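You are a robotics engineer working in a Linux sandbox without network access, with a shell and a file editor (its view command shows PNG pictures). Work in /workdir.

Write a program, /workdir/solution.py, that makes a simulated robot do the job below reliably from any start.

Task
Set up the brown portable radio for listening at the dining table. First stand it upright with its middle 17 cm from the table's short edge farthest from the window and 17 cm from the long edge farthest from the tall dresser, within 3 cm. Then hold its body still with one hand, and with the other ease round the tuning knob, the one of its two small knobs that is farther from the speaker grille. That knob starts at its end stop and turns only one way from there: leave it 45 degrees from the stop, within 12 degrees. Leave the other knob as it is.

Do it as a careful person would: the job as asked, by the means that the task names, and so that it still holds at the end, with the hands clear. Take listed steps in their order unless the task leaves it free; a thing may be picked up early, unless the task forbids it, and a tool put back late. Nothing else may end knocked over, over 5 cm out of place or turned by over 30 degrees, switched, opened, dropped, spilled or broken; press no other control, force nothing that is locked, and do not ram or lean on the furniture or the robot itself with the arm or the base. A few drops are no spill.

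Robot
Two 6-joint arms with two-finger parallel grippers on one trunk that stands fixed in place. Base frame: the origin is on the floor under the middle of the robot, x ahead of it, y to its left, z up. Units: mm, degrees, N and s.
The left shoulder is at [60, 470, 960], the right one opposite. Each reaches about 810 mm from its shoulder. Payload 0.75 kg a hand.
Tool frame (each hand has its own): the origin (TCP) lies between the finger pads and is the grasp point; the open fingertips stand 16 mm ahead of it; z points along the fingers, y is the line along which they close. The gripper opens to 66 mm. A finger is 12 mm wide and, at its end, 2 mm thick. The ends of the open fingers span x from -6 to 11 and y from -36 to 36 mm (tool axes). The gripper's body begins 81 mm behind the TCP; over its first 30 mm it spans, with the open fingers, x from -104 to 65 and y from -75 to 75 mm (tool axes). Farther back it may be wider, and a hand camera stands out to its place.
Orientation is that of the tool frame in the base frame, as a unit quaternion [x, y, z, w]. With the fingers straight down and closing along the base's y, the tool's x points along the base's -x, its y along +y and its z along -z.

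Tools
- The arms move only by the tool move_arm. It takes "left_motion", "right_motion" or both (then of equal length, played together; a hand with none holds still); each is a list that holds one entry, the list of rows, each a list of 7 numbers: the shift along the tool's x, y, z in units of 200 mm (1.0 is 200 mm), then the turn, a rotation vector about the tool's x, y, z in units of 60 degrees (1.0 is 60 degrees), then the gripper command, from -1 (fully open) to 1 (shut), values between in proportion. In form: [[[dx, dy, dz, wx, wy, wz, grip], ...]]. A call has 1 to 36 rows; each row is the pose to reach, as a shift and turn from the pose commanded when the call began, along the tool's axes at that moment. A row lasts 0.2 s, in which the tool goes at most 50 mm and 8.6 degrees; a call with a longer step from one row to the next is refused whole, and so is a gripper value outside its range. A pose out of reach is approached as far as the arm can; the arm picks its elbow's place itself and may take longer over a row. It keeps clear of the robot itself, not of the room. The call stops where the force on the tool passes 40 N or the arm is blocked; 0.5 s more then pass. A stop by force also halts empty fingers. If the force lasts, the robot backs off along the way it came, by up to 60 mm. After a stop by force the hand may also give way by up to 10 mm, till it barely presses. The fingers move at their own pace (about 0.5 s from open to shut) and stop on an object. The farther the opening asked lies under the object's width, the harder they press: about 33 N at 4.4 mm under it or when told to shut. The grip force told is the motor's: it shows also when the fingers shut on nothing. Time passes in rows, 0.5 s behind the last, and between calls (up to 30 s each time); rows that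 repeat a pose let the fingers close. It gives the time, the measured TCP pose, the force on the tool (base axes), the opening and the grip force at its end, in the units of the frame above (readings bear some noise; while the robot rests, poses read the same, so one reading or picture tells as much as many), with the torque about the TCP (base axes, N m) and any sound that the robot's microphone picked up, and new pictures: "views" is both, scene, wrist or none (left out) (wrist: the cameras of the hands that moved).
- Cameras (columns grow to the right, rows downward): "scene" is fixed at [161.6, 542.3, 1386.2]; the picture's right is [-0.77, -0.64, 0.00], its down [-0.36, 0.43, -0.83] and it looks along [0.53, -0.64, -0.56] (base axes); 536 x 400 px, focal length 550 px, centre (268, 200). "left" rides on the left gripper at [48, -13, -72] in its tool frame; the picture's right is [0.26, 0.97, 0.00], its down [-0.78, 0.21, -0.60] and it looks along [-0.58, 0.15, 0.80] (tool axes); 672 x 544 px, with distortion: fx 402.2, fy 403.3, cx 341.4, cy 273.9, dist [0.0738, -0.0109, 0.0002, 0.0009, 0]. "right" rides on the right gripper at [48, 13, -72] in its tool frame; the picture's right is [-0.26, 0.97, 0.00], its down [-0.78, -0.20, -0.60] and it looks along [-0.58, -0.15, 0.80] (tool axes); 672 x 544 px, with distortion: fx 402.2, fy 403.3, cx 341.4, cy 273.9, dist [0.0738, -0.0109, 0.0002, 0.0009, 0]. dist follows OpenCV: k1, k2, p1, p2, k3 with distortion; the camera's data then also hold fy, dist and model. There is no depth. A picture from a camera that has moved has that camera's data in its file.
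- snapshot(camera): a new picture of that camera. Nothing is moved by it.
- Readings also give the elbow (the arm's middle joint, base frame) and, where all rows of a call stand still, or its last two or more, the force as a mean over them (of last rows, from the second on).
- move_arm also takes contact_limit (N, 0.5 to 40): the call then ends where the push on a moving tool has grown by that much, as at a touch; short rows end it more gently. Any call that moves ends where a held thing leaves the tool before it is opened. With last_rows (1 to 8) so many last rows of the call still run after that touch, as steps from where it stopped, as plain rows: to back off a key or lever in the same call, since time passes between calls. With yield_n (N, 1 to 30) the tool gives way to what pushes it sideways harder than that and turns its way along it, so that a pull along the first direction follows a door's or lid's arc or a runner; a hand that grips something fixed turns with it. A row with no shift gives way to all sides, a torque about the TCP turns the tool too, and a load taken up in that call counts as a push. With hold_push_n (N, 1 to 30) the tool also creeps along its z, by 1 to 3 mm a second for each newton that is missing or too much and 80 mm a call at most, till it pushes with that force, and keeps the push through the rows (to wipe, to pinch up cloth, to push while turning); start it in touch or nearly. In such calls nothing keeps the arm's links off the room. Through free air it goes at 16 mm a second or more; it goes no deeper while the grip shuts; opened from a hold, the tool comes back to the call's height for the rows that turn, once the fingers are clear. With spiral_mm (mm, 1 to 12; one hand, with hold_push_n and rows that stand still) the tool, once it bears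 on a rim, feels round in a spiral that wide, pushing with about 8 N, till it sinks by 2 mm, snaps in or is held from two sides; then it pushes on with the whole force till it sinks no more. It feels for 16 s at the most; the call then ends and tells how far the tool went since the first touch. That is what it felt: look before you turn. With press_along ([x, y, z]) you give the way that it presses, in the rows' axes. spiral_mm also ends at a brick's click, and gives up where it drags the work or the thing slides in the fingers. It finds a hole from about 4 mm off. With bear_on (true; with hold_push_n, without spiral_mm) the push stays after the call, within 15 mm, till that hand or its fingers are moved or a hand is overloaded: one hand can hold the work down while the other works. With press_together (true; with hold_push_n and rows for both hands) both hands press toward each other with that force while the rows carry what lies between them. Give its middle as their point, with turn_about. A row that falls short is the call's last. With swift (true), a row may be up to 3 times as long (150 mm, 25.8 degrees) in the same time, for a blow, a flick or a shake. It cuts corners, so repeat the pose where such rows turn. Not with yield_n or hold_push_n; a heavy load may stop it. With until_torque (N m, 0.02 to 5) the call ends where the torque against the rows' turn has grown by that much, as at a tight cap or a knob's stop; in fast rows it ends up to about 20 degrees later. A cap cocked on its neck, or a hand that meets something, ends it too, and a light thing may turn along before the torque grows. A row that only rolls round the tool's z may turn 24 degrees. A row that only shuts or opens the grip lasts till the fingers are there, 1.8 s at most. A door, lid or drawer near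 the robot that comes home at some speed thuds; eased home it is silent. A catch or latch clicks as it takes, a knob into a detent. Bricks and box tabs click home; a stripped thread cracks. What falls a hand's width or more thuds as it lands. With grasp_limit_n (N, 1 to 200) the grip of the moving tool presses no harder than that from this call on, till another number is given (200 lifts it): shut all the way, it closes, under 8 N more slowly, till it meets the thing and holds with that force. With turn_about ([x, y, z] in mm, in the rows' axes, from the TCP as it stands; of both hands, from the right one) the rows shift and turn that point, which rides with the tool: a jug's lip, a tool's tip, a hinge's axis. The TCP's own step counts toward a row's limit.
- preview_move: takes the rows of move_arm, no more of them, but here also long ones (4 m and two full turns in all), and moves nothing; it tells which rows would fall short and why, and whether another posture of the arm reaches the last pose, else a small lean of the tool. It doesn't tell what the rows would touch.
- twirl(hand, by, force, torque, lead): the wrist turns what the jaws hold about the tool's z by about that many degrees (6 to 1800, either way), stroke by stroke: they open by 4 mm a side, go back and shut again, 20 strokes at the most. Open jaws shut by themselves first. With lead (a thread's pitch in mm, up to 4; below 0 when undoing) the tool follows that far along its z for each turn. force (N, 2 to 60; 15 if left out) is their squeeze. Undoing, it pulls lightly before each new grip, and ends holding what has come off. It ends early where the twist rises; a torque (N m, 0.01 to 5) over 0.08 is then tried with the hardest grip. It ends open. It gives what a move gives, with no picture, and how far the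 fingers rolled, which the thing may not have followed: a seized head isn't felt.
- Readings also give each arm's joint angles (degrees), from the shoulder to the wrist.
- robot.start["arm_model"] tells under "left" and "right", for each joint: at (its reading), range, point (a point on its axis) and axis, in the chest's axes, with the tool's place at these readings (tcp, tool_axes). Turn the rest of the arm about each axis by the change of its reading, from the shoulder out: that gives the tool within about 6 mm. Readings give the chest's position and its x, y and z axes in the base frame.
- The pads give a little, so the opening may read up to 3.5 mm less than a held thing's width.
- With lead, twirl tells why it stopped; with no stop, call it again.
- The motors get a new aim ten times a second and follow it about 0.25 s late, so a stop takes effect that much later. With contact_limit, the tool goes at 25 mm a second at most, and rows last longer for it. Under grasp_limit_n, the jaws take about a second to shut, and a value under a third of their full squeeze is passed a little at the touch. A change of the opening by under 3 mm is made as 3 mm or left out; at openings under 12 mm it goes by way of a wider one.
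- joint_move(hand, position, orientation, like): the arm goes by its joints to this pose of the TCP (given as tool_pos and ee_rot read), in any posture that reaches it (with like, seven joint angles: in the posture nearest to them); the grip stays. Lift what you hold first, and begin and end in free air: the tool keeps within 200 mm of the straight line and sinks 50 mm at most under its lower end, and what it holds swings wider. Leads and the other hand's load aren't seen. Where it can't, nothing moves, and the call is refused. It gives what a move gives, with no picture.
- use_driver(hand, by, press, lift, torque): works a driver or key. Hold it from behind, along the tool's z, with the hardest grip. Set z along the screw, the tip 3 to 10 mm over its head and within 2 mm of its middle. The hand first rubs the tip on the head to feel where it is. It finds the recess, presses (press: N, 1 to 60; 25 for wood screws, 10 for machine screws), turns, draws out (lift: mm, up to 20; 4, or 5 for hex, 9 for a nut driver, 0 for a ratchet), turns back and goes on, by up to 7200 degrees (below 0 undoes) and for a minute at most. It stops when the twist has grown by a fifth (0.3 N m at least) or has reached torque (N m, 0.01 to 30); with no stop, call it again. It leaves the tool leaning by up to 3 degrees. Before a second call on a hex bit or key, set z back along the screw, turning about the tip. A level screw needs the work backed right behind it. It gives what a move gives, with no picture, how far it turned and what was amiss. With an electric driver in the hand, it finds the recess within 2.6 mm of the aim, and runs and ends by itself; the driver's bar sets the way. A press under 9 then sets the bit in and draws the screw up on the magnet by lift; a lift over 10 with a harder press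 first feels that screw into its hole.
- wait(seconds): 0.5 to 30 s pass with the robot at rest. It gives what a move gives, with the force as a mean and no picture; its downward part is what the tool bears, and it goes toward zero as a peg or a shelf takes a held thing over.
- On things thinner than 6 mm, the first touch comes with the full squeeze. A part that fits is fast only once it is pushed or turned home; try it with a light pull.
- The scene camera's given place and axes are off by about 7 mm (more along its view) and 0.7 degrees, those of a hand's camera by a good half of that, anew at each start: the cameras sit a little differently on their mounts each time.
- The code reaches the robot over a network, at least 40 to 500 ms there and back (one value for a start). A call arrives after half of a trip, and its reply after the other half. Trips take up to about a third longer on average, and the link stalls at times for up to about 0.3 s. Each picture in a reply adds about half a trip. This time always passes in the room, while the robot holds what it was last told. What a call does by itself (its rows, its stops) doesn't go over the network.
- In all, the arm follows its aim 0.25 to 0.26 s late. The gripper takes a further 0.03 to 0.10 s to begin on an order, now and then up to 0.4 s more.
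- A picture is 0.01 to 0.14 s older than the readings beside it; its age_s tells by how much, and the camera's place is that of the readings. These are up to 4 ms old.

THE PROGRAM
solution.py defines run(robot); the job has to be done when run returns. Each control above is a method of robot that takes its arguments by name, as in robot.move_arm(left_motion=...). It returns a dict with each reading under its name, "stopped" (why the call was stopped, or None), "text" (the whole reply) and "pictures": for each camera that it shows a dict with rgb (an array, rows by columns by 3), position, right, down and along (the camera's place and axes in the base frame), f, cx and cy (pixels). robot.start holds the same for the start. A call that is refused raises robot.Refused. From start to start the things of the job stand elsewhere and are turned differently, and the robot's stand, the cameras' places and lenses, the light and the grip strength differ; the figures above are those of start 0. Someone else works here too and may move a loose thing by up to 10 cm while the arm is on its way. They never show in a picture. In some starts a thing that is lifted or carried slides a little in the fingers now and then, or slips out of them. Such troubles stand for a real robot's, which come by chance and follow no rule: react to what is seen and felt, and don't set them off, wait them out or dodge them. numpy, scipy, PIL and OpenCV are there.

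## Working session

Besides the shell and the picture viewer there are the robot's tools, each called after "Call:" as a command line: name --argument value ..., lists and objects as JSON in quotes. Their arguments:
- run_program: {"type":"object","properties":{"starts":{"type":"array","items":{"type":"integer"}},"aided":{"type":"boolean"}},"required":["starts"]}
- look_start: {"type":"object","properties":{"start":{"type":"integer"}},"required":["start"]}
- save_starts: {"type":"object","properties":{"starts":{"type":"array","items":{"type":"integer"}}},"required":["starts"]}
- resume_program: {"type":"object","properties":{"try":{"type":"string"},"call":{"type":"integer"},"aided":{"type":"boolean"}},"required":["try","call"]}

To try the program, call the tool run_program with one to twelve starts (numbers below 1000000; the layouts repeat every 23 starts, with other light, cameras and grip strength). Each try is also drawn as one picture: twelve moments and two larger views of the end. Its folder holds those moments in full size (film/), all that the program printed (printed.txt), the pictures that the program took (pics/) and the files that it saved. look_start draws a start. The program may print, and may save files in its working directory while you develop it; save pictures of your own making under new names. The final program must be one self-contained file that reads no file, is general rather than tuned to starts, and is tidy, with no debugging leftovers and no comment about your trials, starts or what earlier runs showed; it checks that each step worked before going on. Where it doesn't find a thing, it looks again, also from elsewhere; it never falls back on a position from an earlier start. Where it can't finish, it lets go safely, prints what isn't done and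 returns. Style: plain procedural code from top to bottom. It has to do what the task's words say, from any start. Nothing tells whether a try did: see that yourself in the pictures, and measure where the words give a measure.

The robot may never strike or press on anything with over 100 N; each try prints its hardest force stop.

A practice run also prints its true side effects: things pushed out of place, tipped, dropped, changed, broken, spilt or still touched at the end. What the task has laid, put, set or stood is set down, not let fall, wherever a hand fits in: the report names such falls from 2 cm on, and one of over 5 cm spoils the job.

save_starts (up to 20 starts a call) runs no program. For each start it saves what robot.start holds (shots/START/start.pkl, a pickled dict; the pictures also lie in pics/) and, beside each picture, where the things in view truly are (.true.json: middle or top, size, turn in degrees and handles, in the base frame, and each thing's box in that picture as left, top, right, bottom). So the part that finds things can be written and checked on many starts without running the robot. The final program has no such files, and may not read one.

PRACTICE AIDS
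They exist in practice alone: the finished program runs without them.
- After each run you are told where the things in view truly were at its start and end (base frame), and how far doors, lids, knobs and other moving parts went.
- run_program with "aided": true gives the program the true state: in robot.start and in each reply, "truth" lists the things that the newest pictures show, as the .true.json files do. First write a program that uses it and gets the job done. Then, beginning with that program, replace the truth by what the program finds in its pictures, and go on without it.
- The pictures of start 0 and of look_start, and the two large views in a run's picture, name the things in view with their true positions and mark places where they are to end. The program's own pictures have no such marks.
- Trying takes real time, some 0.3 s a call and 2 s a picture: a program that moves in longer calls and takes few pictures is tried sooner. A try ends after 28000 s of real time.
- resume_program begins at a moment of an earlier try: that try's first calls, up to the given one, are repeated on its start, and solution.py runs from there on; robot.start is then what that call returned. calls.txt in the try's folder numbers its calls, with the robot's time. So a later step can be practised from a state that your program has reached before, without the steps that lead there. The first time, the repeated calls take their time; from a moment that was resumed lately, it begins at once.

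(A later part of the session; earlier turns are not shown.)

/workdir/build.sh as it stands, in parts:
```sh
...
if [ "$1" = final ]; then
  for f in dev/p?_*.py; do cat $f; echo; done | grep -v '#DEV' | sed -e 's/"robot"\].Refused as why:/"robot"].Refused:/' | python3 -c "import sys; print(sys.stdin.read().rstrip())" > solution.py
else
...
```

```bash
cd /workdir && sed -n 420,780p solution.py
```

```text
                total[:-90] -= total[90:]
                total[15:] -= np.maximum(np.cumsum(step, 0)[15:] - np.cumsum(step, 0)[:-15], 0)
                edges[k] += total.T if k else total
        score = np.sqrt(np.maximum(edges, 0)).sum(0) * (ticks[:, None] < -20) * (ticks < -20)
        i, j = np.unravel_index(np.argmax(score), score.shape)
        if score[i, j] > best[0]:
            best = (score[i, j], upright(points[i, j], yaw))
    return best[1]


def evenness(sights, radio, corner):
    """The share of the surface inside a corner that is as even as a table's top."""
    steps = np.arange(20, 320, 6.0)
    points = carry_points(corner, grid(steps, steps, [0])).reshape(len(steps), len(steps), 3)
    even = []
    for view, camera in sights:
        wood, shows = table_top(view, camera, radio, points)
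        patch = np.ones((5, 5), np.uint8)
        contrast = cv2.dilate(wood, patch) - cv2.erode(wood, patch)
        even += list(contrast[cv2.erode(shows, patch) > 0] < 0.5)
    return np.mean(even) if even else 0.0


def find_corner(sights, radio):
    """The table's near corner from (view, camera pose) pairs, or None if an edge is not clear."""
    corner = corner_search(sights, radio)
    lengths = np.arange(15, 450, 8.0)
    for reach in (16, 10, 6):
        offsets = np.arange(-reach - 8, reach + 8.1)
        slopes, misses, weights, shown, agreeing = [], [], [], np.zeros(2), np.zeros(2)
        for view, camera in sights:
            for k, (along, inward) in enumerate(((X, Y), (Y, X))):
                eye = (inverse(corner) @ camera)[:3, 3]
                rim = max(-eye @ inward, 0) * TABLE_RIM / (eye[2] + TABLE_RIM)
                lines = lengths[:, None, None] * along + (offsets[:, None] - rim) * inward
                wood, shows = table_top(view, camera, radio, carry_points(corner, lines))
                wood = cv2.blur(wood, (1, 3))
                sums = cv2.blur(wood, (7, 1))
                steps = sums[:, 12:-4] - sums[:, 4:-12]
                miss, height = strongest(offsets[8:-8], steps, reach)
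                good = (shows.min(1) > 0) & (height > 0.12)
                shown[k] += np.sum(shows.min(1) > 0)
                agreeing[k] += np.sum(good & (np.abs(miss) < 5))
                slopes.append(np.c_[np.tile(inward[:2], (len(lengths), 1)), lengths * (1 - 2 * k)])
                misses.append(miss)
                weights.append(good * np.minimum(height / 0.5, 1) / (1 + (miss / reach) ** 2)
                               / (1 + (rim / 4) ** 2))
        slope, miss, weight = (np.concatenate(part) for part in (slopes, misses, weights))
        step = np.linalg.solve(slope.T * weight @ slope + np.diag([1, 1, 1e4]), slope.T * weight @ miss)
        corner = corner @ pose(turn(Z, np.degrees(step[2])), [step[0], step[1], 0])
    clear = np.all(agreeing >= np.maximum(0.4 * shown, 20)) and evenness(sights, radio, corner) > 0.75
    return corner if clear else None


def middle(radio):
    return ahead_of(radio, 90)[:3, 3]


def level(radio):
    """The nearest pose in which the radio stands upright on the table."""
    return upright(middle(radio), bearing(radio[:3, 1]) - 90)



# ---------------------------------------------------------------- the arms

def wrist(tool):
    return tool[..., :3, 3] - HAND_LENGTH * tool[..., :3, 2]


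def from_wrist(axes, place):
    return pose(axes, place + HAND_LENGTH * axes[:, 2])


def arm_angles(hand, tool):
    """The arm's bearing, the upper arm's rise and the elbow's bend for a pose of the tool."""
    x, y, z = np.moveaxis(wrist(tool) - SHOULDER[hand], -1, 0)
    cosine = (x * x + y * y + z * z - UPPER_ARM ** 2 - FOREARM ** 2) / (2 * UPPER_ARM * FOREARM)
    bend = np.arccos(np.clip(cosine, -1, 1))
    rise = np.arctan2(z, np.hypot(x, y)) + np.arctan2(np.sin(bend), UPPER_ARM / FOREARM + np.cos(bend))
    return np.degrees(np.stack([np.arctan2(y, x), rise, bend], -1))


def forearm(hand, angles):
    """The pose of the forearm's end, with x along the forearm."""
    upper = turn(Z, angles[..., 0]) @ turn(Y, -angles[..., 1])
    axes = upper @ turn(Y, angles[..., 2])
    return pose(axes, SHOULDER[hand] + UPPER_ARM * upper[..., 0] + FOREARM * axes[..., 0])


def wrist_angles(hand, tool):
    """How far the hand is bent down from the forearm, and how far that bend is rolled aside."""
    pointing = (inverse(forearm(hand, arm_angles(hand, tool))) @ tool)[..., :3, 2]
    return np.degrees([np.arccos(pointing[..., 0]), np.arctan2(pointing[..., 1], -pointing[..., 2])])


def strain(hand, tools):
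    """How awkward poses are: the arm near full stretch, the hand in line with the forearm, or
    the forearm rolled far round."""
    elbow, (bend, roll) = arm_angles(hand, tools)[..., 2], wrist_angles(hand, tools)
    return ((np.maximum(58 - elbow, 0) ** 2 + np.maximum(27 - bend, 0) ** 2) / 4
            + np.maximum(np.abs(roll) - 50, 0))


# ---------------------------------------------------------------- moving the arms

def new_rig(robot):
    """All that is known about the robot: its readings, commands, cameras and the hands' errors."""
    rig = {"robot": robot, "now": robot.start, "aims": {}, "sags": {}, "mounts": {}, "watchers": {},
           "opening": dict.fromkeys(HANDS, WIDE_OPEN), "errors": dict.fromkeys(HANDS, NO_ERROR)}
    for hand in HANDS:
        note_aim(rig, hand, read_pose(rig, hand), free=True)
    return rig


def read_pose(rig, hand):
    axes = Rotation.from_quat(rig["now"][hand + "_ee_rot"]).as_matrix()
    return pose(axes, rig["now"][hand + "_tool_pos"])


def true_pose(rig, hand):
    """Where the hand is, by its reading and the error that its last look has shown."""
    (lean, offset), reading = rig["errors"][hand], read_pose(rig, hand)
    return from_wrist(lean @ reading[:3, :3], wrist(reading) + offset)


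def reading_for(rig, hand, tool):
    lean, offset = rig["errors"][hand]
    return from_wrist(lean.T @ tool[:3, :3], wrist(tool) - offset)


def lead_of(rig, hand):
    """By how much the command is ahead of each of the arm's three angles."""
    return arm_angles(hand, rig["aims"][hand]) - arm_angles(hand, read_pose(rig, hand))


def arm_torques(rig, hand):
    """With how many N m the motors drive each of the arm's three angles, friction included."""
    place, force = wrist(read_pose(rig, hand)), np.array(rig["now"][hand + "_ft_force"])
    across = unit(np.cross(place - SHOULDER[hand], Z))
    levers = place - [SHOULDER[hand], SHOULDER[hand], rig["now"][hand + "_elbow"]]
    return (np.cross(force, levers) * [Z, across, -across]).sum(1) / 1000


def note_aim(rig, hand, aim, free):
    """Keeps the hand's command. A free hand also shows the sag: the leads that give no torque."""
    stopped = rig["now"].get("stopped")
    rig["aims"][hand] = read_pose(rig, hand) if stopped else aim
    if free or stopped:
        rig["sags"][hand] = lead_of(rig, hand) - arm_torques(rig, hand) / STIFFNESS


def moving_leads(rig, hand, tool):
    """The leads that overcome each joint's friction near that pose, upward and downward."""
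    stretch = np.linalg.norm((wrist(tool) - SHOULDER[hand])[:2])
    upward, downward = rig["sags"][hand] + FRICTION * [1, 0.3 + stretch / 750, 1] / STIFFNESS
    return np.array([np.maximum(upward, lead_of(rig, hand)), np.minimum(downward, lead_of(rig, hand))])


def send(rig, aims, moving_freely=False, **options):
    """Commands each hand through its list of poses; tells why the call was stopped, if it was."""
    for hand, path in aims.items():
        steps = inverse(rig["aims"][hand]) @ np.array(path)
        grip = np.full(len(steps), 1 - 2 * rig["opening"][hand] / WIDE_OPEN)
        rows = np.c_[steps[:, :3, 3] / 200, rotation_vector(steps[:, :3, :3]) / 60, grip]
        options[hand + "_motion"] = [rows.round(6).tolist()]
    rig["now"] = rig["robot"].move_arm(**options)
    for hand, path in aims.items():
        note_aim(rig, hand, path[-1], moving_freely and rig["opening"][hand] >= HANDLE_OPENING)
    return rig["now"]["stopped"]


def play(rig, paths, push=None, **options):
    """Runs the hands through true poses; tells why the call was stopped, if it was.

    Friction holds a joint until its command leads it far enough, so each joint is led the way
    that it has to go. Where a hand bears on something, push changes its leads instead.
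    """
    aims = {}
    for hand, path in paths.items():
        tools = np.array([read_pose(rig, hand)] * 3 + [reading_for(rig, hand, tool) for tool in path])
        angles, leads, way = arm_angles(hand, tools), [lead_of(rig, hand)], np.zeros(3)
        for row in range(1, len(tools)):
            if push is None:
                ahead = angles[min(row + 4, len(tools) - 1)] - angles[row - 1]
                way = np.where(np.abs(ahead) > 0.15, np.sign(ahead), way)
                change = np.select([way > 0, way < 0], moving_leads(rig, hand, tools[row]) - leads[-1])
            else:
                change = np.divide(push, len(tools) - 1)
            leads.append(leads[-1] + np.clip(change, -1.1, 1.1))
        forearms, on_forearm = forearm(hand, angles + leads), inverse(forearm(hand, angles)) @ tools
        twist = inverse(forearms[0]) @ rig["aims"][hand] @ inverse(on_forearm[0])
        aims[hand] = (forearms @ twist @ on_forearm)[1:]
    return send(rig, aims, push is None, **options)


def glide(rig, goals, pace=1.0, push=None):
    """Moves the hands straight to their goals, with a soft start and end."""
    starts = {hand: true_pose(rig, hand) for hand in goals}
    rows = max(np.max(np.divide(apart(starts[hand], goals[hand]), (21, 4))) for hand in goals)
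    shares = np.linspace(0, 1, max(int(np.ceil(rows / pace)), 2) + 1)[1:]
    shares -= np.sin(2 * np.pi * shares) / (4 * np.pi)
    for part in np.array_split(shares, len(shares) // 34 + 1):
        paths = {hand: [between(starts[hand], goals[hand], share) for share in part] for hand in goals}
        stopped = play(rig, paths, push)
        if stopped:
            return stopped
    return None


def reach(rig, goals, pace=1.0, within=10.0, tries=4):
    """Glides to the goals and corrects what is missing; tells whether the hands got there."""
    for _ in range(tries):
        if glide(rig, goals, pace):
            return False
        if all(apart(true_pose(rig, hand), goal)[0] < within for hand, goal in goals.items()):
            return True
    return all(apart(true_pose(rig, hand), goal)[0] < within + 4 for hand, goal in goals.items())


def hoist(rig, hand, target, torque=HOLDING_TORQUE):
    """Moves a loaded hand like a crane: the shoulder only holds, and the elbow sets the height."""
    angles, wanted = arm_angles(hand, read_pose(rig, hand)), reading_for(rig, hand, target)
    height = wrist(wanted)[2] - SHOULDER[hand][2] - UPPER_ARM * np.sin(np.radians(angles[1]))
    angles[0] = arm_angles(hand, wanted)[0]
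    angles[2] = angles[1] - np.degrees(np.arcsin(np.clip(height / FOREARM, -1, 1)))
    push = np.clip(0.8 * (torque - arm_torques(rig, hand)[1]) / STIFFNESS[1], -2, 2)
    target = shifted(target, forearm(hand, angles)[:3, 3] - wrist(wanted))
    return glide(rig, {hand: target}, 0.3, [0, push, 0])


def bear(rig, hand, torques):
    """Leans on what the hand touches with these torques; tells whether they were reached."""
    for tries_left in range(6, -1, -1):
        push = rig["sags"][hand] + torques / STIFFNESS - lead_of(rig, hand)
        if np.abs(push).max() < 0.3 or not tries_left:
            return np.abs(push).max() < 1
        play(rig, {hand: [true_pose(rig, hand)] * 2}, np.clip(push, -1.5, 1.5))


def set_opening(rig, hand, opening):
    """Opens or shuts the fingers and gives the gap that they come to."""
    rig["opening"][hand] = opening
    send(rig, {hand: [rig["aims"][hand]] * 2})
    return rig["now"][hand + "_finger_gap"]


def swing_to(rig, hand, tool, turned_over):
    """Goes by the joints, with the wrist turned over or not; tells whether that was possible."""
    reading = reading_for(rig, hand, tool)
    (swing, rise, elbow), (bend, roll) = arm_angles(hand, reading), wrist_angles(hand, reading)
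    if turned_over:
        bend, roll = -bend, roll % 360 - 180
    like = np.array([-SIDE[hand] * swing, 90 - rise, 0, elbow, roll, bend, -roll]).tolist()
    orientation = Rotation.from_matrix(reading[:3, :3]).as_quat()
    try:
        rig["now"] = rig["robot"].joint_move(hand=hand, position=reading[:3, 3].tolist(),
                                             orientation=orientation.tolist(), like=like)
    except rig["robot"].Refused:
        return False
    note_aim(rig, hand, reading, free=True)
    return not rig["now"]["stopped"]


# ---------------------------------------------------------------- looking

def take_view(rig, camera, far=False):
    """A new picture. Far views with open fingers also serve to find the camera's true mount."""
    view = make_view(rig["robot"].snapshot(camera=camera)["pictures"][camera])
    if camera in HANDS:
        tool, gap = read_pose(rig, camera), rig["now"][camera + "_finger_gap"]
        view["mount"] = learn_mount(rig, camera, view, inverse(tool) @ view["camera"],
                                    far and gap > WIDE_OPEN - 1)
        view["camera"] = true_pose(rig, camera) @ view["mount"]
        hide_fingers(view, view["mount"], gap)
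    return view


def learn_mount(rig, hand, view, nominal, usable):
    known = rig["mounts"].setdefault(hand, {"mount": nominal, "quality": 0.0, "cues": []})
    if usable and (len(known["cues"]) < 2 or known["quality"] < 0.93):
        known["cues"].append(view["cues"])
        mount, quality = fit_mount(view, np.mean(known["cues"], 0), nominal)
        if quality > known["quality"] - 0.05:
            known.update(mount=mount, quality=quality)
    return known["mount"]


def place_hand(rig, hand, view, fit, radio):
    """Learns how far the hand is from its reading, from where its camera sees the radio."""
    tool, reading = radio @ fit["camera"] @ inverse(view["mount"]), read_pose(rig, hand)
    rig["errors"][hand] = tool[:3, :3] @ reading[:3, :3].T, wrist(tool) - wrist(reading)


def sight_radio(rig, hand, radio, far=False):
    """Sets the hand right by the radio. Gives its view and fit, or None if the radio has gone."""
    view = take_view(rig, hand, far)
    fit = refind_radio(view, radio)
    jump = apart(true_pose(rig, hand), radio @ fit["camera"] @ inverse(view["mount"]))
    if not fit["sure"] or jump[0] > 55 or jump[1] > 13:
        return None
    place_hand(rig, hand, view, fit, radio)
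    return view, fit


# ---------------------------------------------------------------- surveying the table

def lookout_pose(hand, lookout):
    ahead, aside, height, inward, raised = lookout
    axes = turn(Z, -inward * SIDE[hand]) @ turn(Y, -raised) @ FINGERS_DOWN
    return pose(axes, [ahead, aside * SIDE[hand], height])


def locate(views, fits):
    """The radio's pose that best agrees with where the cameras are, or None if they disagree."""
    def misses(guess):
        result = []
        for camera, fit in fits.items():
            seen, given = upright(guess, guess[2]) @ fit["camera"], views[camera]["camera"]
            place_spread, turn_spread = (14, 1) if camera == "scene" else (9, 3)
            result += [*(seen - given)[:2, 3] / place_spread,
                       rotation_vector(seen[:3, :3] @ given[:3, :3].T)[2] / turn_spread]
        return result

    first = level(next(iter(fits.values()))["radio"])
    best = least_squares(misses, [*first[:2, 3], bearing(first[:3, 0])])
    return upright(best.x, best.x[2]) if np.abs(best.fun).max() < 4 else None


def find_goal(views, cameras, radio):
    """The place at the right distance from the table's two edges, or None if they are not clear."""
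    usable = HANDS if set(HANDS) <= set(cameras) else cameras
    corner = find_corner([(views[camera], cameras[camera]) for camera in usable], radio)
    return None if corner is None else (corner @ [FROM_EDGES, FROM_EDGES, 0, 1])[:2]


def look_round(rig, last_goal):
    """Finds the radio and where it is to stand, from one pair of lookouts after the other.

    The table stays put, so the goal has to agree with the last look, which also serves if the
    table's edges show from no lookout.
    """
    rig["errors"], rig["opening"] = dict.fromkeys(HANDS, NO_ERROR), dict.fromkeys(HANDS, WIDE_OPEN)
    for number, lookout in enumerate(2 * LOOKOUTS):
        glide(rig, {hand: lookout_pose(hand, lookout) for hand in HANDS})
        views = {camera: take_view(rig, camera, far=True) for camera in ("scene",) + HANDS}
        fits = {camera: search_radio(view, 1.0 if camera == "scene" else 3.5)
                for camera, view in views.items()}
        fits = {camera: fit for camera, fit in fits.items() if fit["sure"]}
        radio = locate(views, fits) if any(hand in fits for hand in HANDS) else None
        if radio is None:
            continue
        rig["watchers"] = {camera: radio @ fit["camera"] for camera, fit in fits.items()}
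        goal = find_goal(views, rig["watchers"], radio)
        if last_goal is not None and (goal is None or np.linalg.norm(goal - last_goal) > 50):
            goal = last_goal if number >= len(LOOKOUTS) else None
        if goal is not None:
            for hand in set(HANDS) & set(fits):
                place_hand(rig, hand, views[hand], fits[hand], radio)
            return radio, goal
    raise GiveUp("the radio and the table's corner were not both found")
```

```bash
cd /workdir && sed -n 780,1110p solution.py
```

```text
    raise GiveUp("the radio and the table's corner were not both found")


def watch(rig, busy, radio):
    """The radio's pose as a camera that has stood still sees it, or None if none sees it.

    One picture tells distances poorly, so the radio is taken to be at its expected height.
    """
    for camera in sorted(set(rig["watchers"]) - {busy}):
        view = take_view(rig, camera)
        view["camera"] = rig["watchers"][camera]
        fit = refind_radio(view, radio)
        if not fit["sure"]:
            fit = search_radio(view, 1.0)
        if fit["sure"]:
            seen, expected = middle(fit["radio"]), middle(radio)
            ray = seen - view["camera"][:3, 3]
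            return shifted(fit["radio"], ray * (expected[2] - seen[2]) / ray[2])
    return None


def has_moved(rig, busy, radio):
    seen = watch(rig, busy, radio)
    return seen is not None and np.any(np.greater(apart(level(seen), radio), (9, 5)))


def hangs_askew(rig, busy, radio):
    seen = watch(rig, busy, radio)
    return seen is not None and seen[2, 2] < np.cos(np.radians(8))


# ---------------------------------------------------------------- taking the radio by its handle

def handle_grip(hand, forward, sideways):
    """The tool's pose on the middle of the handle, leaning in from the front and from the side.

    Slanted fingers bear nearer their tips, so they keep back a little for the radio to hang level.
    """
    side = SIDE[hand]
    axes = turn(Y, -forward) @ turn(X, -sideways * side) @ turn(Z, -90 * side) @ FINGERS_DOWN
    on_handle = HANDLE_Z * Z + np.multiply.outer(KEEP_BACK[hand] * sideways * side, Y)
    return pose(axes, on_handle - axes @ HANDLE_IN_FINGERS)


def looking_pose(rig, hand, radio, grip):
    """An easy pose, turned little from the grip, in which the hand's camera sees the radio's front."""
    mount, choices = rig["mounts"][hand]["mount"], []
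    ray = grip[:3, :3] @ mount[:3, :3] @ unit(np.array([0, -0.25, 1]))
    for aside in range(5, 61, 5):
        eye = turn(Z, -aside * SIDE[hand]) @ [-230, 0, 340]
        wanted = unit([-43, -10, 100] - eye)
        axes = turn(unit(np.cross(ray, wanted)), np.degrees(np.arccos(ray @ wanted))) @ grip[:3, :3]
        tool = radio @ pose(axes, eye - axes @ mount[:3, 3])
        choices.append((strain(hand, tool) + abs(aside - 35), aside, tool))
    return min(choices)[2]


def reach_handle(rig, hand, radio, grip):
    """Takes a close look at the radio and brings the open fingers round its handle.

    Gives False, with the hand clear of it, if the radio is no longer where it was.
    """
    if not reach(rig, {hand: looking_pose(rig, hand, radio, grip)}, within=25):
        return False
    if not sight_radio(rig, hand, radio, far=True):
        return False
    rig["opening"][hand] = HANDLE_OPENING
    hover = ahead_of(radio @ grip, -45)
    if (reach(rig, {hand: shifted(hover, 25 * Z)}, within=25) and reach(rig, {hand: hover}, 0.5, 4)
            and not has_moved(rig, hand, radio)
            and reach(rig, {hand: shifted(radio @ grip, 1.5 * Z)}, 0.3, 2.5, 3)
            and not has_moved(rig, hand, radio)):
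        return True
    let_go(rig, hand)
    return False


def let_go(rig, hand):
    """Takes the strain out of the arm, so that the hand does not jump, then opens and draws back."""
    bear(rig, hand, np.zeros(3))
    set_opening(rig, hand, HANDLE_OPENING)
    clear = shifted(ahead_of(true_pose(rig, hand), -55), 4 * Z)
    glide(rig, {hand: clear}, 0.4)
    glide(rig, {hand: shifted(clear, [-30, 0, 60])})


# ---------------------------------------------------------------- carrying the radio

def swing_costs(starts, ends):
    """What it costs to carry the radio from each start to each end, by hand and grip.

    Under the radio's weight the shoulder cannot draw the arm in, so the wrist has to keep its
    distance from the shoulder: the radio comes nearer by turning round the wrist.
    """
    costs = []
    for hand in HANDS:
        tools = [poses[:, None] @ handle_grip(hand, *GRIP_LEANS.T) for poses in (starts, ends)]
        radii = [np.linalg.norm((wrist(t) - SHOULDER[hand])[..., :2], axis=-1) for t in tools]
        costs.append(np.maximum(strain(hand, tools[0])[:, None], strain(hand, tools[1]))
                     + 4 * np.abs(radii[0][:, None] - radii[1]) + np.abs(GRIP_LEANS) @ [0.5, 0.5])
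    return np.stack(costs, 2)


def plan_carry(radio, goal):
    """The hand, its grip and where it sets the radio down: at the goal, or else on the way."""
    ends = upright(goal, FINAL_YAWS)
    liking = 0.7 * np.abs(FINAL_YAWS - 22) + [tuning_strain(end) for end in ends]
    costs = swing_costs(radio[None], ends)[0] + liking[:, None, None]
    if costs.min() > 125:
        ways = grid(np.arange(-20, 101, 20), np.arange(-100, 101, 20), np.arange(-20, 51, 10))
        ways = ways[np.abs(ways[:, 1]) < ways[:, 0] + 21]
        halts = upright(goal + ways[:, :2], ways[:, 2])
        onward = (swing_costs(halts, ends).min((2, 3)) + liking).min(1)
        first = swing_costs(radio[None], halts)[0] + onward[:, None, None]
        if first.min() < costs.min():
            ends, costs = halts, first
    end, hand, grip = np.unravel_index(np.argmin(costs), costs.shape)
    if costs.min() > 450:
        raise GiveUp("the radio's handle is out of reach")
    return HANDS[hand], handle_grip(HANDS[hand], *GRIP_LEANS[grip]), ends[end]


def holds_handle(rig, hand):
    return 4 < rig["now"][hand + "_finger_gap"] < 18


def lower_radio(rig, hand, held):
    """Lowers the radio in short steps until it touches the table or all but does."""
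    if not holds_handle(rig, hand):
        rig["now"] = rig["robot"].wait(seconds=0.5)
    for _ in range(7):
        above = true_pose(rig, hand)[2, 3] - held[2, 3]
        if above < 3 or arm_torques(rig, hand)[2] > 0.4 or not holds_handle(rig, hand):
            return
        if hoist(rig, hand, shifted(held, (above - 4) * Z), HOLDING_TORQUE - 1):
            return


def carry_radio(rig, radio, goal):
    """Takes the radio by its handle, low over the table, toward the goal.

    If it slips, hangs askew or touches the table on the way, it is set down where it is.
    """
    hand, grip, end = plan_carry(radio, goal)
    if not reach_handle(rig, hand, radio, grip):
        return
    set_opening(rig, hand, 0.0)
    grip = inverse(radio) @ true_pose(rig, hand)
    legs = int(np.ceil(np.max(np.divide(apart(radio, end), (25, 8)))))
    stations = [(0, 4), (0, 10), (0, LIFT - 3)] + [(leg / legs, LIFT) for leg in range(legs + 1)]
    place = radio
    for share, height in stations:
        if not holds_handle(rig, hand):
            break
        place = between(radio, end, share)
        if hoist(rig, hand, shifted(place @ grip, height * Z)):
            break
        if share > 0 and (arm_torques(rig, hand)[2] > 0.8
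                          or hangs_askew(rig, hand, true_pose(rig, hand) @ inverse(grip))):
            break
    lower_radio(rig, hand, place @ grip)
    let_go(rig, hand)


# ---------------------------------------------------------------- holding the radio

def holding_grip(radio):
    """The easiest grip in which the left hand holds the radio still, and its strain."""
    leans = np.arange(20, 51, 5)
    grips = shifted(handle_grip("left", 0, leans), HOLD_ASIDE * Y)
    strains = strain("left", radio @ grips) + leans / 2
    return grips[np.argmin(strains)], strains.min()


def tuning_strain(radio):
    """How awkward it is for the two arms to hold the radio and reach its knob where it stands."""
    elbow = arm_angles("right", radio @ knob_pose(0, 0))[2]
    turned_away = max(abs(bearing(radio[:3, 0]) - 27) - 35, 0)
    return holding_grip(radio)[1] + max(58 - elbow, 0) ** 2 / 4 + 30 * turned_away


def hold_radio(rig, radio):
    """The left hand grips the handle and presses its fingertips on the body; tells if it does."""
    grip = holding_grip(radio)[0]
    if not reach_handle(rig, "left", radio, grip):
        return False
    set_opening(rig, "left", 17.0)
    pressing = radio @ ahead_of(grip, (HOLD_Z - grip[2, 3]) / grip[2, 2])
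    glide(rig, {"left": pressing}, 0.2)
    presses = bear(rig, "left", PRESSING_TORQUES)
    set_opening(rig, "left", 0.0)
    if presses and holds_handle(rig, "left") and apart(true_pose(rig, "left"), pressing)[0] < 14:
        return True
    let_go(rig, "left")
    return False


# ---------------------------------------------------------------- turning the knob

def knob_pose(roll, back):
    """The right hand, rolled about the tuning knob's axis and so far back from its grip on it."""
    axes = turn(X, roll) @ turn(Y, -64) @ FINGERS_DOWN
    return pose(axes, TUNING_KNOB + (2.5 - back) * X - axes @ KNOB_IN_FINGERS)


def pointer_angle(view, fit):
    """How far clockwise from upright the tuning knob's white mark stands, or None if it is unclear."""
    lines = grid(np.arange(-180, 180, 1.0), np.arange(-0.8, 0.81, 0.2))
    marks = grid([-0.4], [-2.4, -0.6, 0.6, 2.4], np.linspace(5.3, 10.8, 8))
    points = carry_points(pose(turn(X, lines[:, 0]), TUNING_KNOB), marks + lines[:, 1, None, None] * Y)
    pixels = project(view, fit["camera"], points.reshape(-1, 3)).reshape(len(lines), -1, 2)
    light = sample(view["light"].mean(2), pixels).reshape(len(lines), 4, -1)
    ridge = (light[:, 1:3].min(1) - light[:, ::3].max(1)).mean(1)
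    best = ridge > 0.93 * ridge.max()
    if ridge.max() < 0.3:
        return None
    return np.degrees(np.angle(np.exp(1j * np.radians(lines[best, 0])).sum()))


def read_knob(rig, radio):
    """Looks at the tuning knob from a little way off and gives its mark's angle, or None."""
    for back in (65, 85, 50):
        reach(rig, {"right": radio @ knob_pose(0, back)}, 0.6, 6, 3)
        seen = sight_radio(rig, "right", radio)
        angle = pointer_angle(*seen) if seen else None
        if angle is not None:
            return angle
    return None


def come_before_knob(rig, radio):
    """Brings the right hand before the radio with its wrist turned over, which the knob needs."""
    for back, above in ((130, 220), (100, 200), (130, 110)):
        if swing_to(rig, "right", radio @ shifted(knob_pose(0, back), above * Z), True):
            break
    else:
        return False
    for back, above in ((130, 100), (130, 60), (100, 60)):
        if glide(rig, {"right": radio @ shifted(knob_pose(0, back), above * Z)}):
            break
        if sight_radio(rig, "right", radio, far=True):
            return True
    return False


def twist_knob(rig, radio, by):
    """Pinches the tuning knob, eases it round by that much and lets it go; tells if it had it."""
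    rig["opening"]["right"], pinched = KNOB_OPENING, False
    for back in (45, 30):
        reach(rig, {"right": radio @ knob_pose(-by / 2, back)}, 0.5, 2.5, 4)
        sight_radio(rig, "right", radio)
    if reach(rig, {"right": radio @ knob_pose(-by / 2, 0)}, 0.25, 2, 3):
        pinched = abs(set_opening(rig, "right", 0.0) - 2 * KNOB_RADIUS) < 6
        if pinched:
            axis = radio @ pose(np.eye(3), TUNING_KNOB)
            pinch = inverse(axis) @ true_pose(rig, "right")
            rolls = pose(turn(X, np.linspace(0, by, int(abs(by) / 2) + 2)[1:]), np.zeros(3))
            play(rig, {"right": axis @ rolls @ pinch}, until_torque=KNOB_TORQUE)
        set_opening(rig, "right", KNOB_OPENING)
    glide(rig, {"right": shifted(true_pose(rig, "right"), -35 * radio[:3, 0])}, 0.3)
    return pinched


def tune(rig, radio, knob):
    """Turns the tuning knob away from its stop; tells whether its mark shows the whole turn.

    knob keeps the mark's angle at the stop and the way that the knob turns. Clockwise is tried
    first, and the other way if the knob does not give.
    """
    pinched = False
    for attempts_left in range(5, -1, -1):
        angle = read_knob(rig, radio)
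        if angle is None:
            return False
        turned = (angle - knob.setdefault("stop", angle) + 180) % 360 - 180
        if pinched and abs(turned) < 5:
            knob["way"] = -knob["way"]
        missing = knob["way"] * KNOB_TURN - turned
        if abs(missing) < 5 or not attempts_left or not holds_handle(rig, "left"):
            return abs(missing) < 8
        pinched = twist_knob(rig, radio, np.clip(missing, -50, 50))


def leave_knob(rig, radio):
    """Takes the right hand back to its lookout, with its wrist as it was."""
    if rig["now"]["right_joint angles"][5] < 0:
        glide(rig, {"right": radio @ shifted(knob_pose(0, 130), 60 * Z)}, 0.6)
        glide(rig, {"right": radio @ shifted(knob_pose(0, 130), 220 * Z)})
        swing_to(rig, "right", lookout_pose("right", LOOKOUTS[0]), False)


# ---------------------------------------------------------------- the job

def do_job(rig, done):
    """Looks and does the next step, until the radio stands at its place with its knob turned."""
    knob, goal = {"way": 1}, None
    for step in range(14):
        radio, goal = look_round(rig, goal)
        miss = np.linalg.norm(radio[:2, 3] - goal)
        done["placing"] = miss < (24 if done["tuning"] else 12 + step / 2)
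        if all(done.values()):
            return miss
        if not done["placing"] or tuning_strain(radio) > 120:
            carry_radio(rig, radio, goal)
        elif hold_radio(rig, radio):
            done["tuning"] = come_before_knob(rig, radio) and tune(rig, radio, knob)
            leave_knob(rig, radio)
            let_go(rig, "left")
    raise GiveUp("too many attempts have failed")


def run(robot):
    rig, done = new_rig(robot), {"placing": False, "tuning": False}
    try:
        for hand in HANDS:
            take_view(rig, hand, far=True)
        tools = {hand: true_pose(rig, hand) for hand in HANDS}
        glide(rig, {hand: shifted(tool, [-60, 0, 1100 - tool[2, 3]]) for hand, tool in tools.items()})
        miss = do_job(rig, done)
        print("Done: the radio stands %.0f mm from its place, with its tuning knob turned." % miss)
    except (GiveUp, robot.Refused) as why:
        left_undone = [step + " the radio" for step in done if not done[step]] or ["the last check"]
        print("Not done: %s, because %s" % (" and ".join(left_undone), why))
        for hand in ("right", "left"):
            if rig["opening"][hand] < HANDLE_OPENING:
                let_go(rig, hand)
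```

```bash
cd /workdir && sed -i 's|legs = int(np.ceil(np.max(np.divide(apart(radio, end), (25, 8)))))|legs = int(np.max(np.divide(apart(radio, end), (25, 8)))) + 1|' dev/p4_place.py && python3 - <<'EOF'
import re
s=open('/workdir/build.sh').read()
s=s.replace('import sys; print(sys.stdin.read().rstrip())', "import re, sys; print(re.sub(r'\\\\n{4,}', '\\\\n' * 3, sys.stdin.read()).rstrip())")
open('/workdir/build.sh','w').write(s)
EOF
cat build.sh; ./build.sh final; grep -n "legs" solution.py; python3 - <<'EOF'
s=open('/workdir/solution.py').read()
print('\n\n\n\n' in s, max(len(l) for l in s.splitlines()), 'truth' in s, 'open(' in s)
EOF
```

```text
#!/bin/bash
# build.sh [final]
cd /workdir
if [ "$1" = final ]; then
  for f in dev/p?_*.py; do cat $f; echo; done | grep -v '#DEV' | sed -e 's/"robot"\].Refused as why:/"robot"].Refused:/' | python3 -c "import re, sys; print(re.sub(r'\\n{4,}', '\\n' * 3, sys.stdin.read()).rstrip())" > solution.py
else
  for f in dev/p?_*.py dev/dev.py; do cat $f; echo; done > solution.py
fi
python3 -m py_compile solution.py && wc -l solution.py
1103 solution.py
926:    legs = int(np.max(np.divide(apart(radio, end), (25, 8)))) + 1
927:    stations = [(0, 4), (0, 10), (0, LIFT - 3)] + [(leg / legs, LIFT) for leg in range(legs + 1)]
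False 104 False False
```

Call:
run_program --starts '[200,201,202,203,204,205,206,207,208,209,210,211]' --aided false

```text
start 200: the program ran to its end; ended at 142 s after 89 calls; force stops 0; side effects: none; picture: runs/019_start200/film.png
truly, at the start (base frame, mm): radio middle [636.0, 170.0, 856.0], turned -90.0 degrees; dining table top [1096.0, 318.0, 760.0], turned -135.0 degrees; radio tuning knob middle [585.0, 72.0, 816.0], turned to 0.0 degrees (shut 0.0, open 270.0); radio volume knob middle [585.0, 118.0, 816.0], turned to 0.0 degrees (shut 0.0, open 270.0)
truly, at the end (base frame, mm): radio middle [490.0, 112.0, 856.0], turned -58.0 degrees; radio tuning knob middle [498.0, 1.0, 816.0], turned to 45.7 degrees (shut 0.0, open 270.0)
truly, parts that move: radio tuning knob turns from 0 (shut) to 270 (open) degrees: 0 at the start, 0 to 45.7 on the way, 45.7 at the end; radio volume knob turns from 0 (shut) to 270 (open) degrees: 0 at the start, 0 to 0 on the way, 0 at the end
Done: the radio stands 4 mm from its place, with its tuning knob turned.

start 201: the program ran to its end; ended at 149 s after 89 calls; force stops 0; side effects: none; picture: runs/019_start201/film.png
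truly, at the start (base frame, mm): radio middle [523.0, 28.0, 856.0], turned -90.0 degrees; radio tuning knob middle [471.0, -70.0, 816.0], turned to 0.0 degrees (shut 0.0, open 270.0); radio volume knob middle [471.0, -24.0, 816.0], turned to 0.0 degrees (shut 0.0, open 270.0)
truly, at the end (base frame, mm): radio middle [534.0, 140.0, 856.0], turned -53.0 degrees; radio tuning knob middle [552.0, 30.0, 816.0], turned to 45.7 degrees (shut 0.0, open 270.0)
truly, parts that move: radio tuning knob turns from 0 (shut) to 270 (open) degrees: 0 at the start, 0 to 45.7 on the way, 45.7 at the end; radio volume knob turns from 0 (shut) to 270 (open) degrees: 0 at the start, 0 to 0 on the way, 0 at the end
Done: the radio stands 10 mm from its place, with its tuning knob turned.

start 202: the program ran to its end; ended at 148 s after 91 calls; force stops 0; side effects: none; picture: runs/019_start202/film.png
truly, at the start (base frame, mm): radio middle [571.0, 215.0, 856.0], turned -90.0 degrees; dining table top [1096.0, 318.0, 760.0], turned -135.0 degrees; radio tuning knob middle [519.0, 116.0, 816.0], turned to 0.0 degrees (shut 0.0, open 270.0); radio volume knob middle [519.0, 163.0, 816.0], turned to 0.0 degrees (shut 0.0, open 270.0)
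truly, at the end (base frame, mm): radio middle [491.0, 104.0, 856.0], turned -76.0 degrees; radio tuning knob middle [465.0, -4.0, 816.0], turned to 44.8 degrees (shut 0.0, open 270.0)
truly, parts that move: radio tuning knob turns from 0 (shut) to 270 (open) degrees: 0 at the start, 0 to 44.8 on the way, 44.8 at the end; radio volume knob turns from 0 (shut) to 270 (open) degrees: 0 at the start, 0 to 0 on the way, 0 at the end
Done: the radio stands 4 mm from its place, with its tuning knob turned.

start 203: the program ran to its end; ended at 133 s after 87 calls; force stops 0; side effects: none; picture: runs/019_start203/film.png
truly, at the start (base frame, mm): radio middle [384.0, 69.0, 856.0], turned -90.0 degrees; dining table top [1061.0, 283.0, 760.0], turned -135.0 degrees; radio tuning knob middle [333.0, -30.0, 816.0], turned to 0.0 degrees (shut 0.0, open 270.0); radio volume knob middle [333.0, 17.0, 816.0], turned to 0.0 degrees (shut 0.0, open 270.0)
truly, at the end (base frame, mm): radio middle [464.0, 73.0, 856.0], turned -63.0 degrees; dining table top [1061.0, 283.0, 760.0], turned -135.0 degrees; radio tuning knob middle [464.0, -38.0, 816.0], turned to 44.2 degrees (shut 0.0, open 270.0)
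truly, parts that move: radio tuning knob turns from 0 (shut) to 270 (open) degrees: 0 at the start, 0 to 44.2 on the way, 44.2 at the end; radio volume knob turns from 0 (shut) to 270 (open) degrees: 0 at the start, 0 to 0 on the way, 0 at the end
Done: the radio stands 9 mm from its place, with its tuning knob turned.

start 204: the program ran to its end; ended at 141 s after 83 calls; force stops 0; side effects: none; picture: runs/019_start204/film.png
truly, at the start (base frame, mm): radio middle [554.0, 153.0, 856.0], turned -90.0 degrees; dining table top [1096.0, 318.0, 760.0], turned -135.0 degrees; radio tuning knob middle [503.0, 55.0, 816.0], turned to 0.0 degrees (shut 0.0, open 270.0); radio volume knob middle [503.0, 101.0, 816.0], turned to 0.0 degrees (shut 0.0, open 270.0)
truly, at the end (base frame, mm): radio middle [497.0, 104.0, 856.0], turned -65.0 degrees; dining table top [1096.0, 318.0, 760.0], turned -135.0 degrees; radio tuning knob middle [492.0, -7.0, 816.0], turned to 45.7 degrees (shut 0.0, open 270.0)
truly, parts that move: radio tuning knob turns from 0 (shut) to 270 (open) degrees: 0 at the start, 0 to 45.7 on the way, 45.7 at the end; radio volume knob turns from 0 (shut) to 270 (open) degrees: 0 at the start, 0 to 0 on the way, 0 at the end
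Done: the radio stands 9 mm from its place, with its tuning knob turned.

start 205: the program ran to its end; ended at 157 s after 90 calls; force stops 0; side effects: none; picture: runs/019_start205/film.png
truly, at the start (base frame, mm): radio middle [503.0, 191.0, 856.0], turned -90.0 degrees; dining table top [1061.0, 283.0, 760.0], turned -135.0 degrees; radio tuning knob middle [451.0, 92.0, 816.0], turned to 0.0 degrees (shut 0.0, open 270.0); radio volume knob middle [451.0, 139.0, 816.0], turned to 0.0 degrees (shut 0.0, open 270.0)
truly, at the end (base frame, mm): radio middle [450.0, 71.0, 856.0], turned -70.0 degrees; dining table top [1061.0, 283.0, 760.0], turned -135.0 degrees; radio tuning knob middle [436.0, -40.0, 816.0], turned to 46.2 degrees (shut 0.0, open 270.0)
truly, parts that move: radio tuning knob turns from 0 (shut) to 270 (open) degrees: 0 at the start, 0 to 46.2 on the way, 46.2 at the end; radio volume knob turns from 0 (shut) to 270 (open) degrees: 0 at the start, 0 to 0 on the way, 0 at the end
Done: the radio stands 5 mm from its place, with its tuning knob turned.

start 206: the program ran to its end; ended at 140 s after 91 calls; force stops 0; side effects: none; picture: runs/019_start206/film.png
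truly, at the start (base frame, mm): radio middle [568.0, 91.0, 856.0], turned -90.0 degrees; dining table top [1061.0, 283.0, 760.0], turned -135.0 degrees; radio tuning knob middle [517.0, -8.0, 816.0], turned to 0.0 degrees (shut 0.0, open 270.0); radio volume knob middle [517.0, 39.0, 816.0], turned to 0.0 degrees (shut 0.0, open 270.0)
truly, at the end (base frame, mm): radio middle [453.0, 77.0, 856.0], turned -66.0 degrees; radio tuning knob middle [445.0, -34.0, 816.0], turned to 43.9 degrees (shut 0.0, open 270.0)
truly, parts that move: radio tuning knob turns from 0 (shut) to 270 (open) degrees: 0 at the start, 0 to 43.9 on the way, 43.9 at the end; radio volume knob turns from 0 (shut) to 270 (open) degrees: 0 at the start, 0 to 0.5 on the way, 0 at the end
Done: the radio stands 2 mm from its place, with its tuning knob turned.

start 207: the program ran to its end; ended at 148 s after 89 calls; force stops 0; side effects: none; picture: runs/019_start207/film.png
truly, at the start (base frame, mm): radio middle [600.0, 59.0, 856.0], turned -90.0 degrees; dining table top [1096.0, 318.0, 760.0], turned -135.0 degrees; radio tuning knob middle [548.0, -40.0, 816.0], turned to 0.0 degrees (shut 0.0, open 270.0); radio volume knob middle [548.0, 7.0, 816.0], turned to 0.0 degrees (shut 0.0, open 270.0)
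truly, at the end (base frame, mm): radio middle [486.0, 112.0, 856.0], turned -42.0 degrees; radio tuning knob middle [525.0, 7.0, 816.0], turned to 45.3 degrees (shut 0.0, open 270.0)
truly, parts that move: radio tuning knob turns from 0 (shut) to 270 (open) degrees: 0 at the start, 0 to 45.3 on the way, 45.3 at the end; radio volume knob turns from 0 (shut) to 270 (open) degrees: 0 at the start, 0 to 0 on the way, 0 at the end
Done: the radio stands 2 mm from its place, with its tuning knob turned.

start 208: the program ran to its end; ended at 143 s after 89 calls; force stops 0; side effects: none; picture: runs/019_start208/film.png
truly, at the start (base frame, mm): radio middle [523.0, -64.0, 856.0], turned -90.0 degrees; dining table top [1061.0, 283.0, 760.0], turned -135.0 degrees; radio tuning knob middle [472.0, -163.0, 816.0], turned to 0.0 degrees (shut 0.0, open 270.0); radio volume knob middle [472.0, -116.0, 816.0], turned to 0.0 degrees (shut 0.0, open 270.0); cordless phone middle [738.0, -322.0, 773.0], turned -95.0 degrees
truly, at the end (base frame, mm): radio middle [458.0, 70.0, 856.0], turned -50.0 degrees; radio tuning knob middle [481.0, -38.0, 816.0], turned to 44.1 degrees (shut 0.0, open 270.0)
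truly, parts that move: radio tuning knob turns from 0 (shut) to 270 (open) degrees: 0 at the start, 0 to 44.1 on the way, 44.1 at the end; radio volume knob turns from 0 (shut) to 270 (open) degrees: 0 at the start, 0 to 0 on the way, 0 at the end
Done: the radio stands 5 mm from its place, with its tuning knob turned.

start 209: the program ran to its end; ended at 189 s after 126 calls; force stops 0; side effects: none; picture: runs/019_start209/film.png
truly, at the start (base frame, mm): radio middle [600.0, -22.0, 856.0], turned -90.0 degrees; dining table top [1061.0, 283.0, 760.0], turned -135.0 degrees; radio tuning knob middle [548.0, -121.0, 816.0], turned to 0.0 degrees (shut 0.0, open 270.0); radio volume knob middle [548.0, -74.0, 816.0], turned to 0.0 degrees (shut 0.0, open 270.0)
truly, at the end (base frame, mm): radio middle [454.0, 77.0, 856.0], turned -63.0 degrees; radio tuning knob middle [453.0, -34.0, 816.0], turned to 45.1 degrees (shut 0.0, open 270.0)
truly, parts that move: radio tuning knob turns from 0 (shut) to 270 (open) degrees: 0 at the start, 0 to 45.1 on the way, 45.1 at the end; radio volume knob turns from 0 (shut) to 270 (open) degrees: 0 at the start, 0 to 0 on the way, 0 at the end
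Done: the radio stands 3 mm from its place, with its tuning knob turned.

start 210: the program ran to its end; ended at 127 s after 83 calls; force stops 0; side effects: none; picture: runs/019_start210/film.png
truly, at the start (base frame, mm): radio middle [477.0, 183.0, 856.0], turned -90.0 degrees; dining table top [1096.0, 318.0, 760.0], turned -135.0 degrees; radio tuning knob middle [426.0, 84.0, 816.0], turned to 0.0 degrees (shut 0.0, open 270.0); radio volume knob middle [426.0, 131.0, 816.0], turned to 0.0 degrees (shut 0.0, open 270.0)
truly, at the end (base frame, mm): radio middle [491.0, 110.0, 856.0], turned -58.0 degrees; dining table top [1096.0, 318.0, 760.0], turned -135.0 degrees; radio tuning knob middle [500.0, -1.0, 816.0], turned to 44.4 degrees (shut 0.0, open 270.0)
truly, parts that move: radio tuning knob turns from 0 (shut) to 270 (open) degrees: 0 at the start, 0 to 44.4 on the way, 44.4 at the end; radio volume knob turns from 0 (shut) to 270 (open) degrees: 0 at the start, 0 to 0 on the way, 0 at the end
Done: the radio stands 4 mm from its place, with its tuning knob turned.

start 211: the program ran to its end; ended at 130 s after 82 calls; force stops 0; side effects: none; picture: runs/019_start211/film.png
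truly, at the start (base frame, mm): radio middle [531.0, 116.0, 856.0], turned -90.0 degrees; dining table top [1061.0, 283.0, 760.0], turned -135.0 degrees; radio tuning knob middle [480.0, 17.0, 816.0], turned to 0.0 degrees (shut 0.0, open 270.0); radio volume knob middle [480.0, 64.0, 816.0], turned to 0.0 degrees (shut 0.0, open 270.0)
truly, at the end (base frame, mm): radio middle [458.0, 68.0, 856.0], turned -69.0 degrees; radio tuning knob middle [445.0, -42.0, 816.0], turned to 46.3 degrees (shut 0.0, open 270.0)
truly, parts that move: radio tuning knob turns from 0 (shut) to 270 (open) degrees: 0 at the start, 0 to 46.4 on the way, 46.3 at the end; radio volume knob turns from 0 (shut) to 270 (open) degrees: 0 at the start, 0 to 0 on the way, 0 at the end
Done: the radio stands 4 mm from its place, with its tuning knob turned.
```

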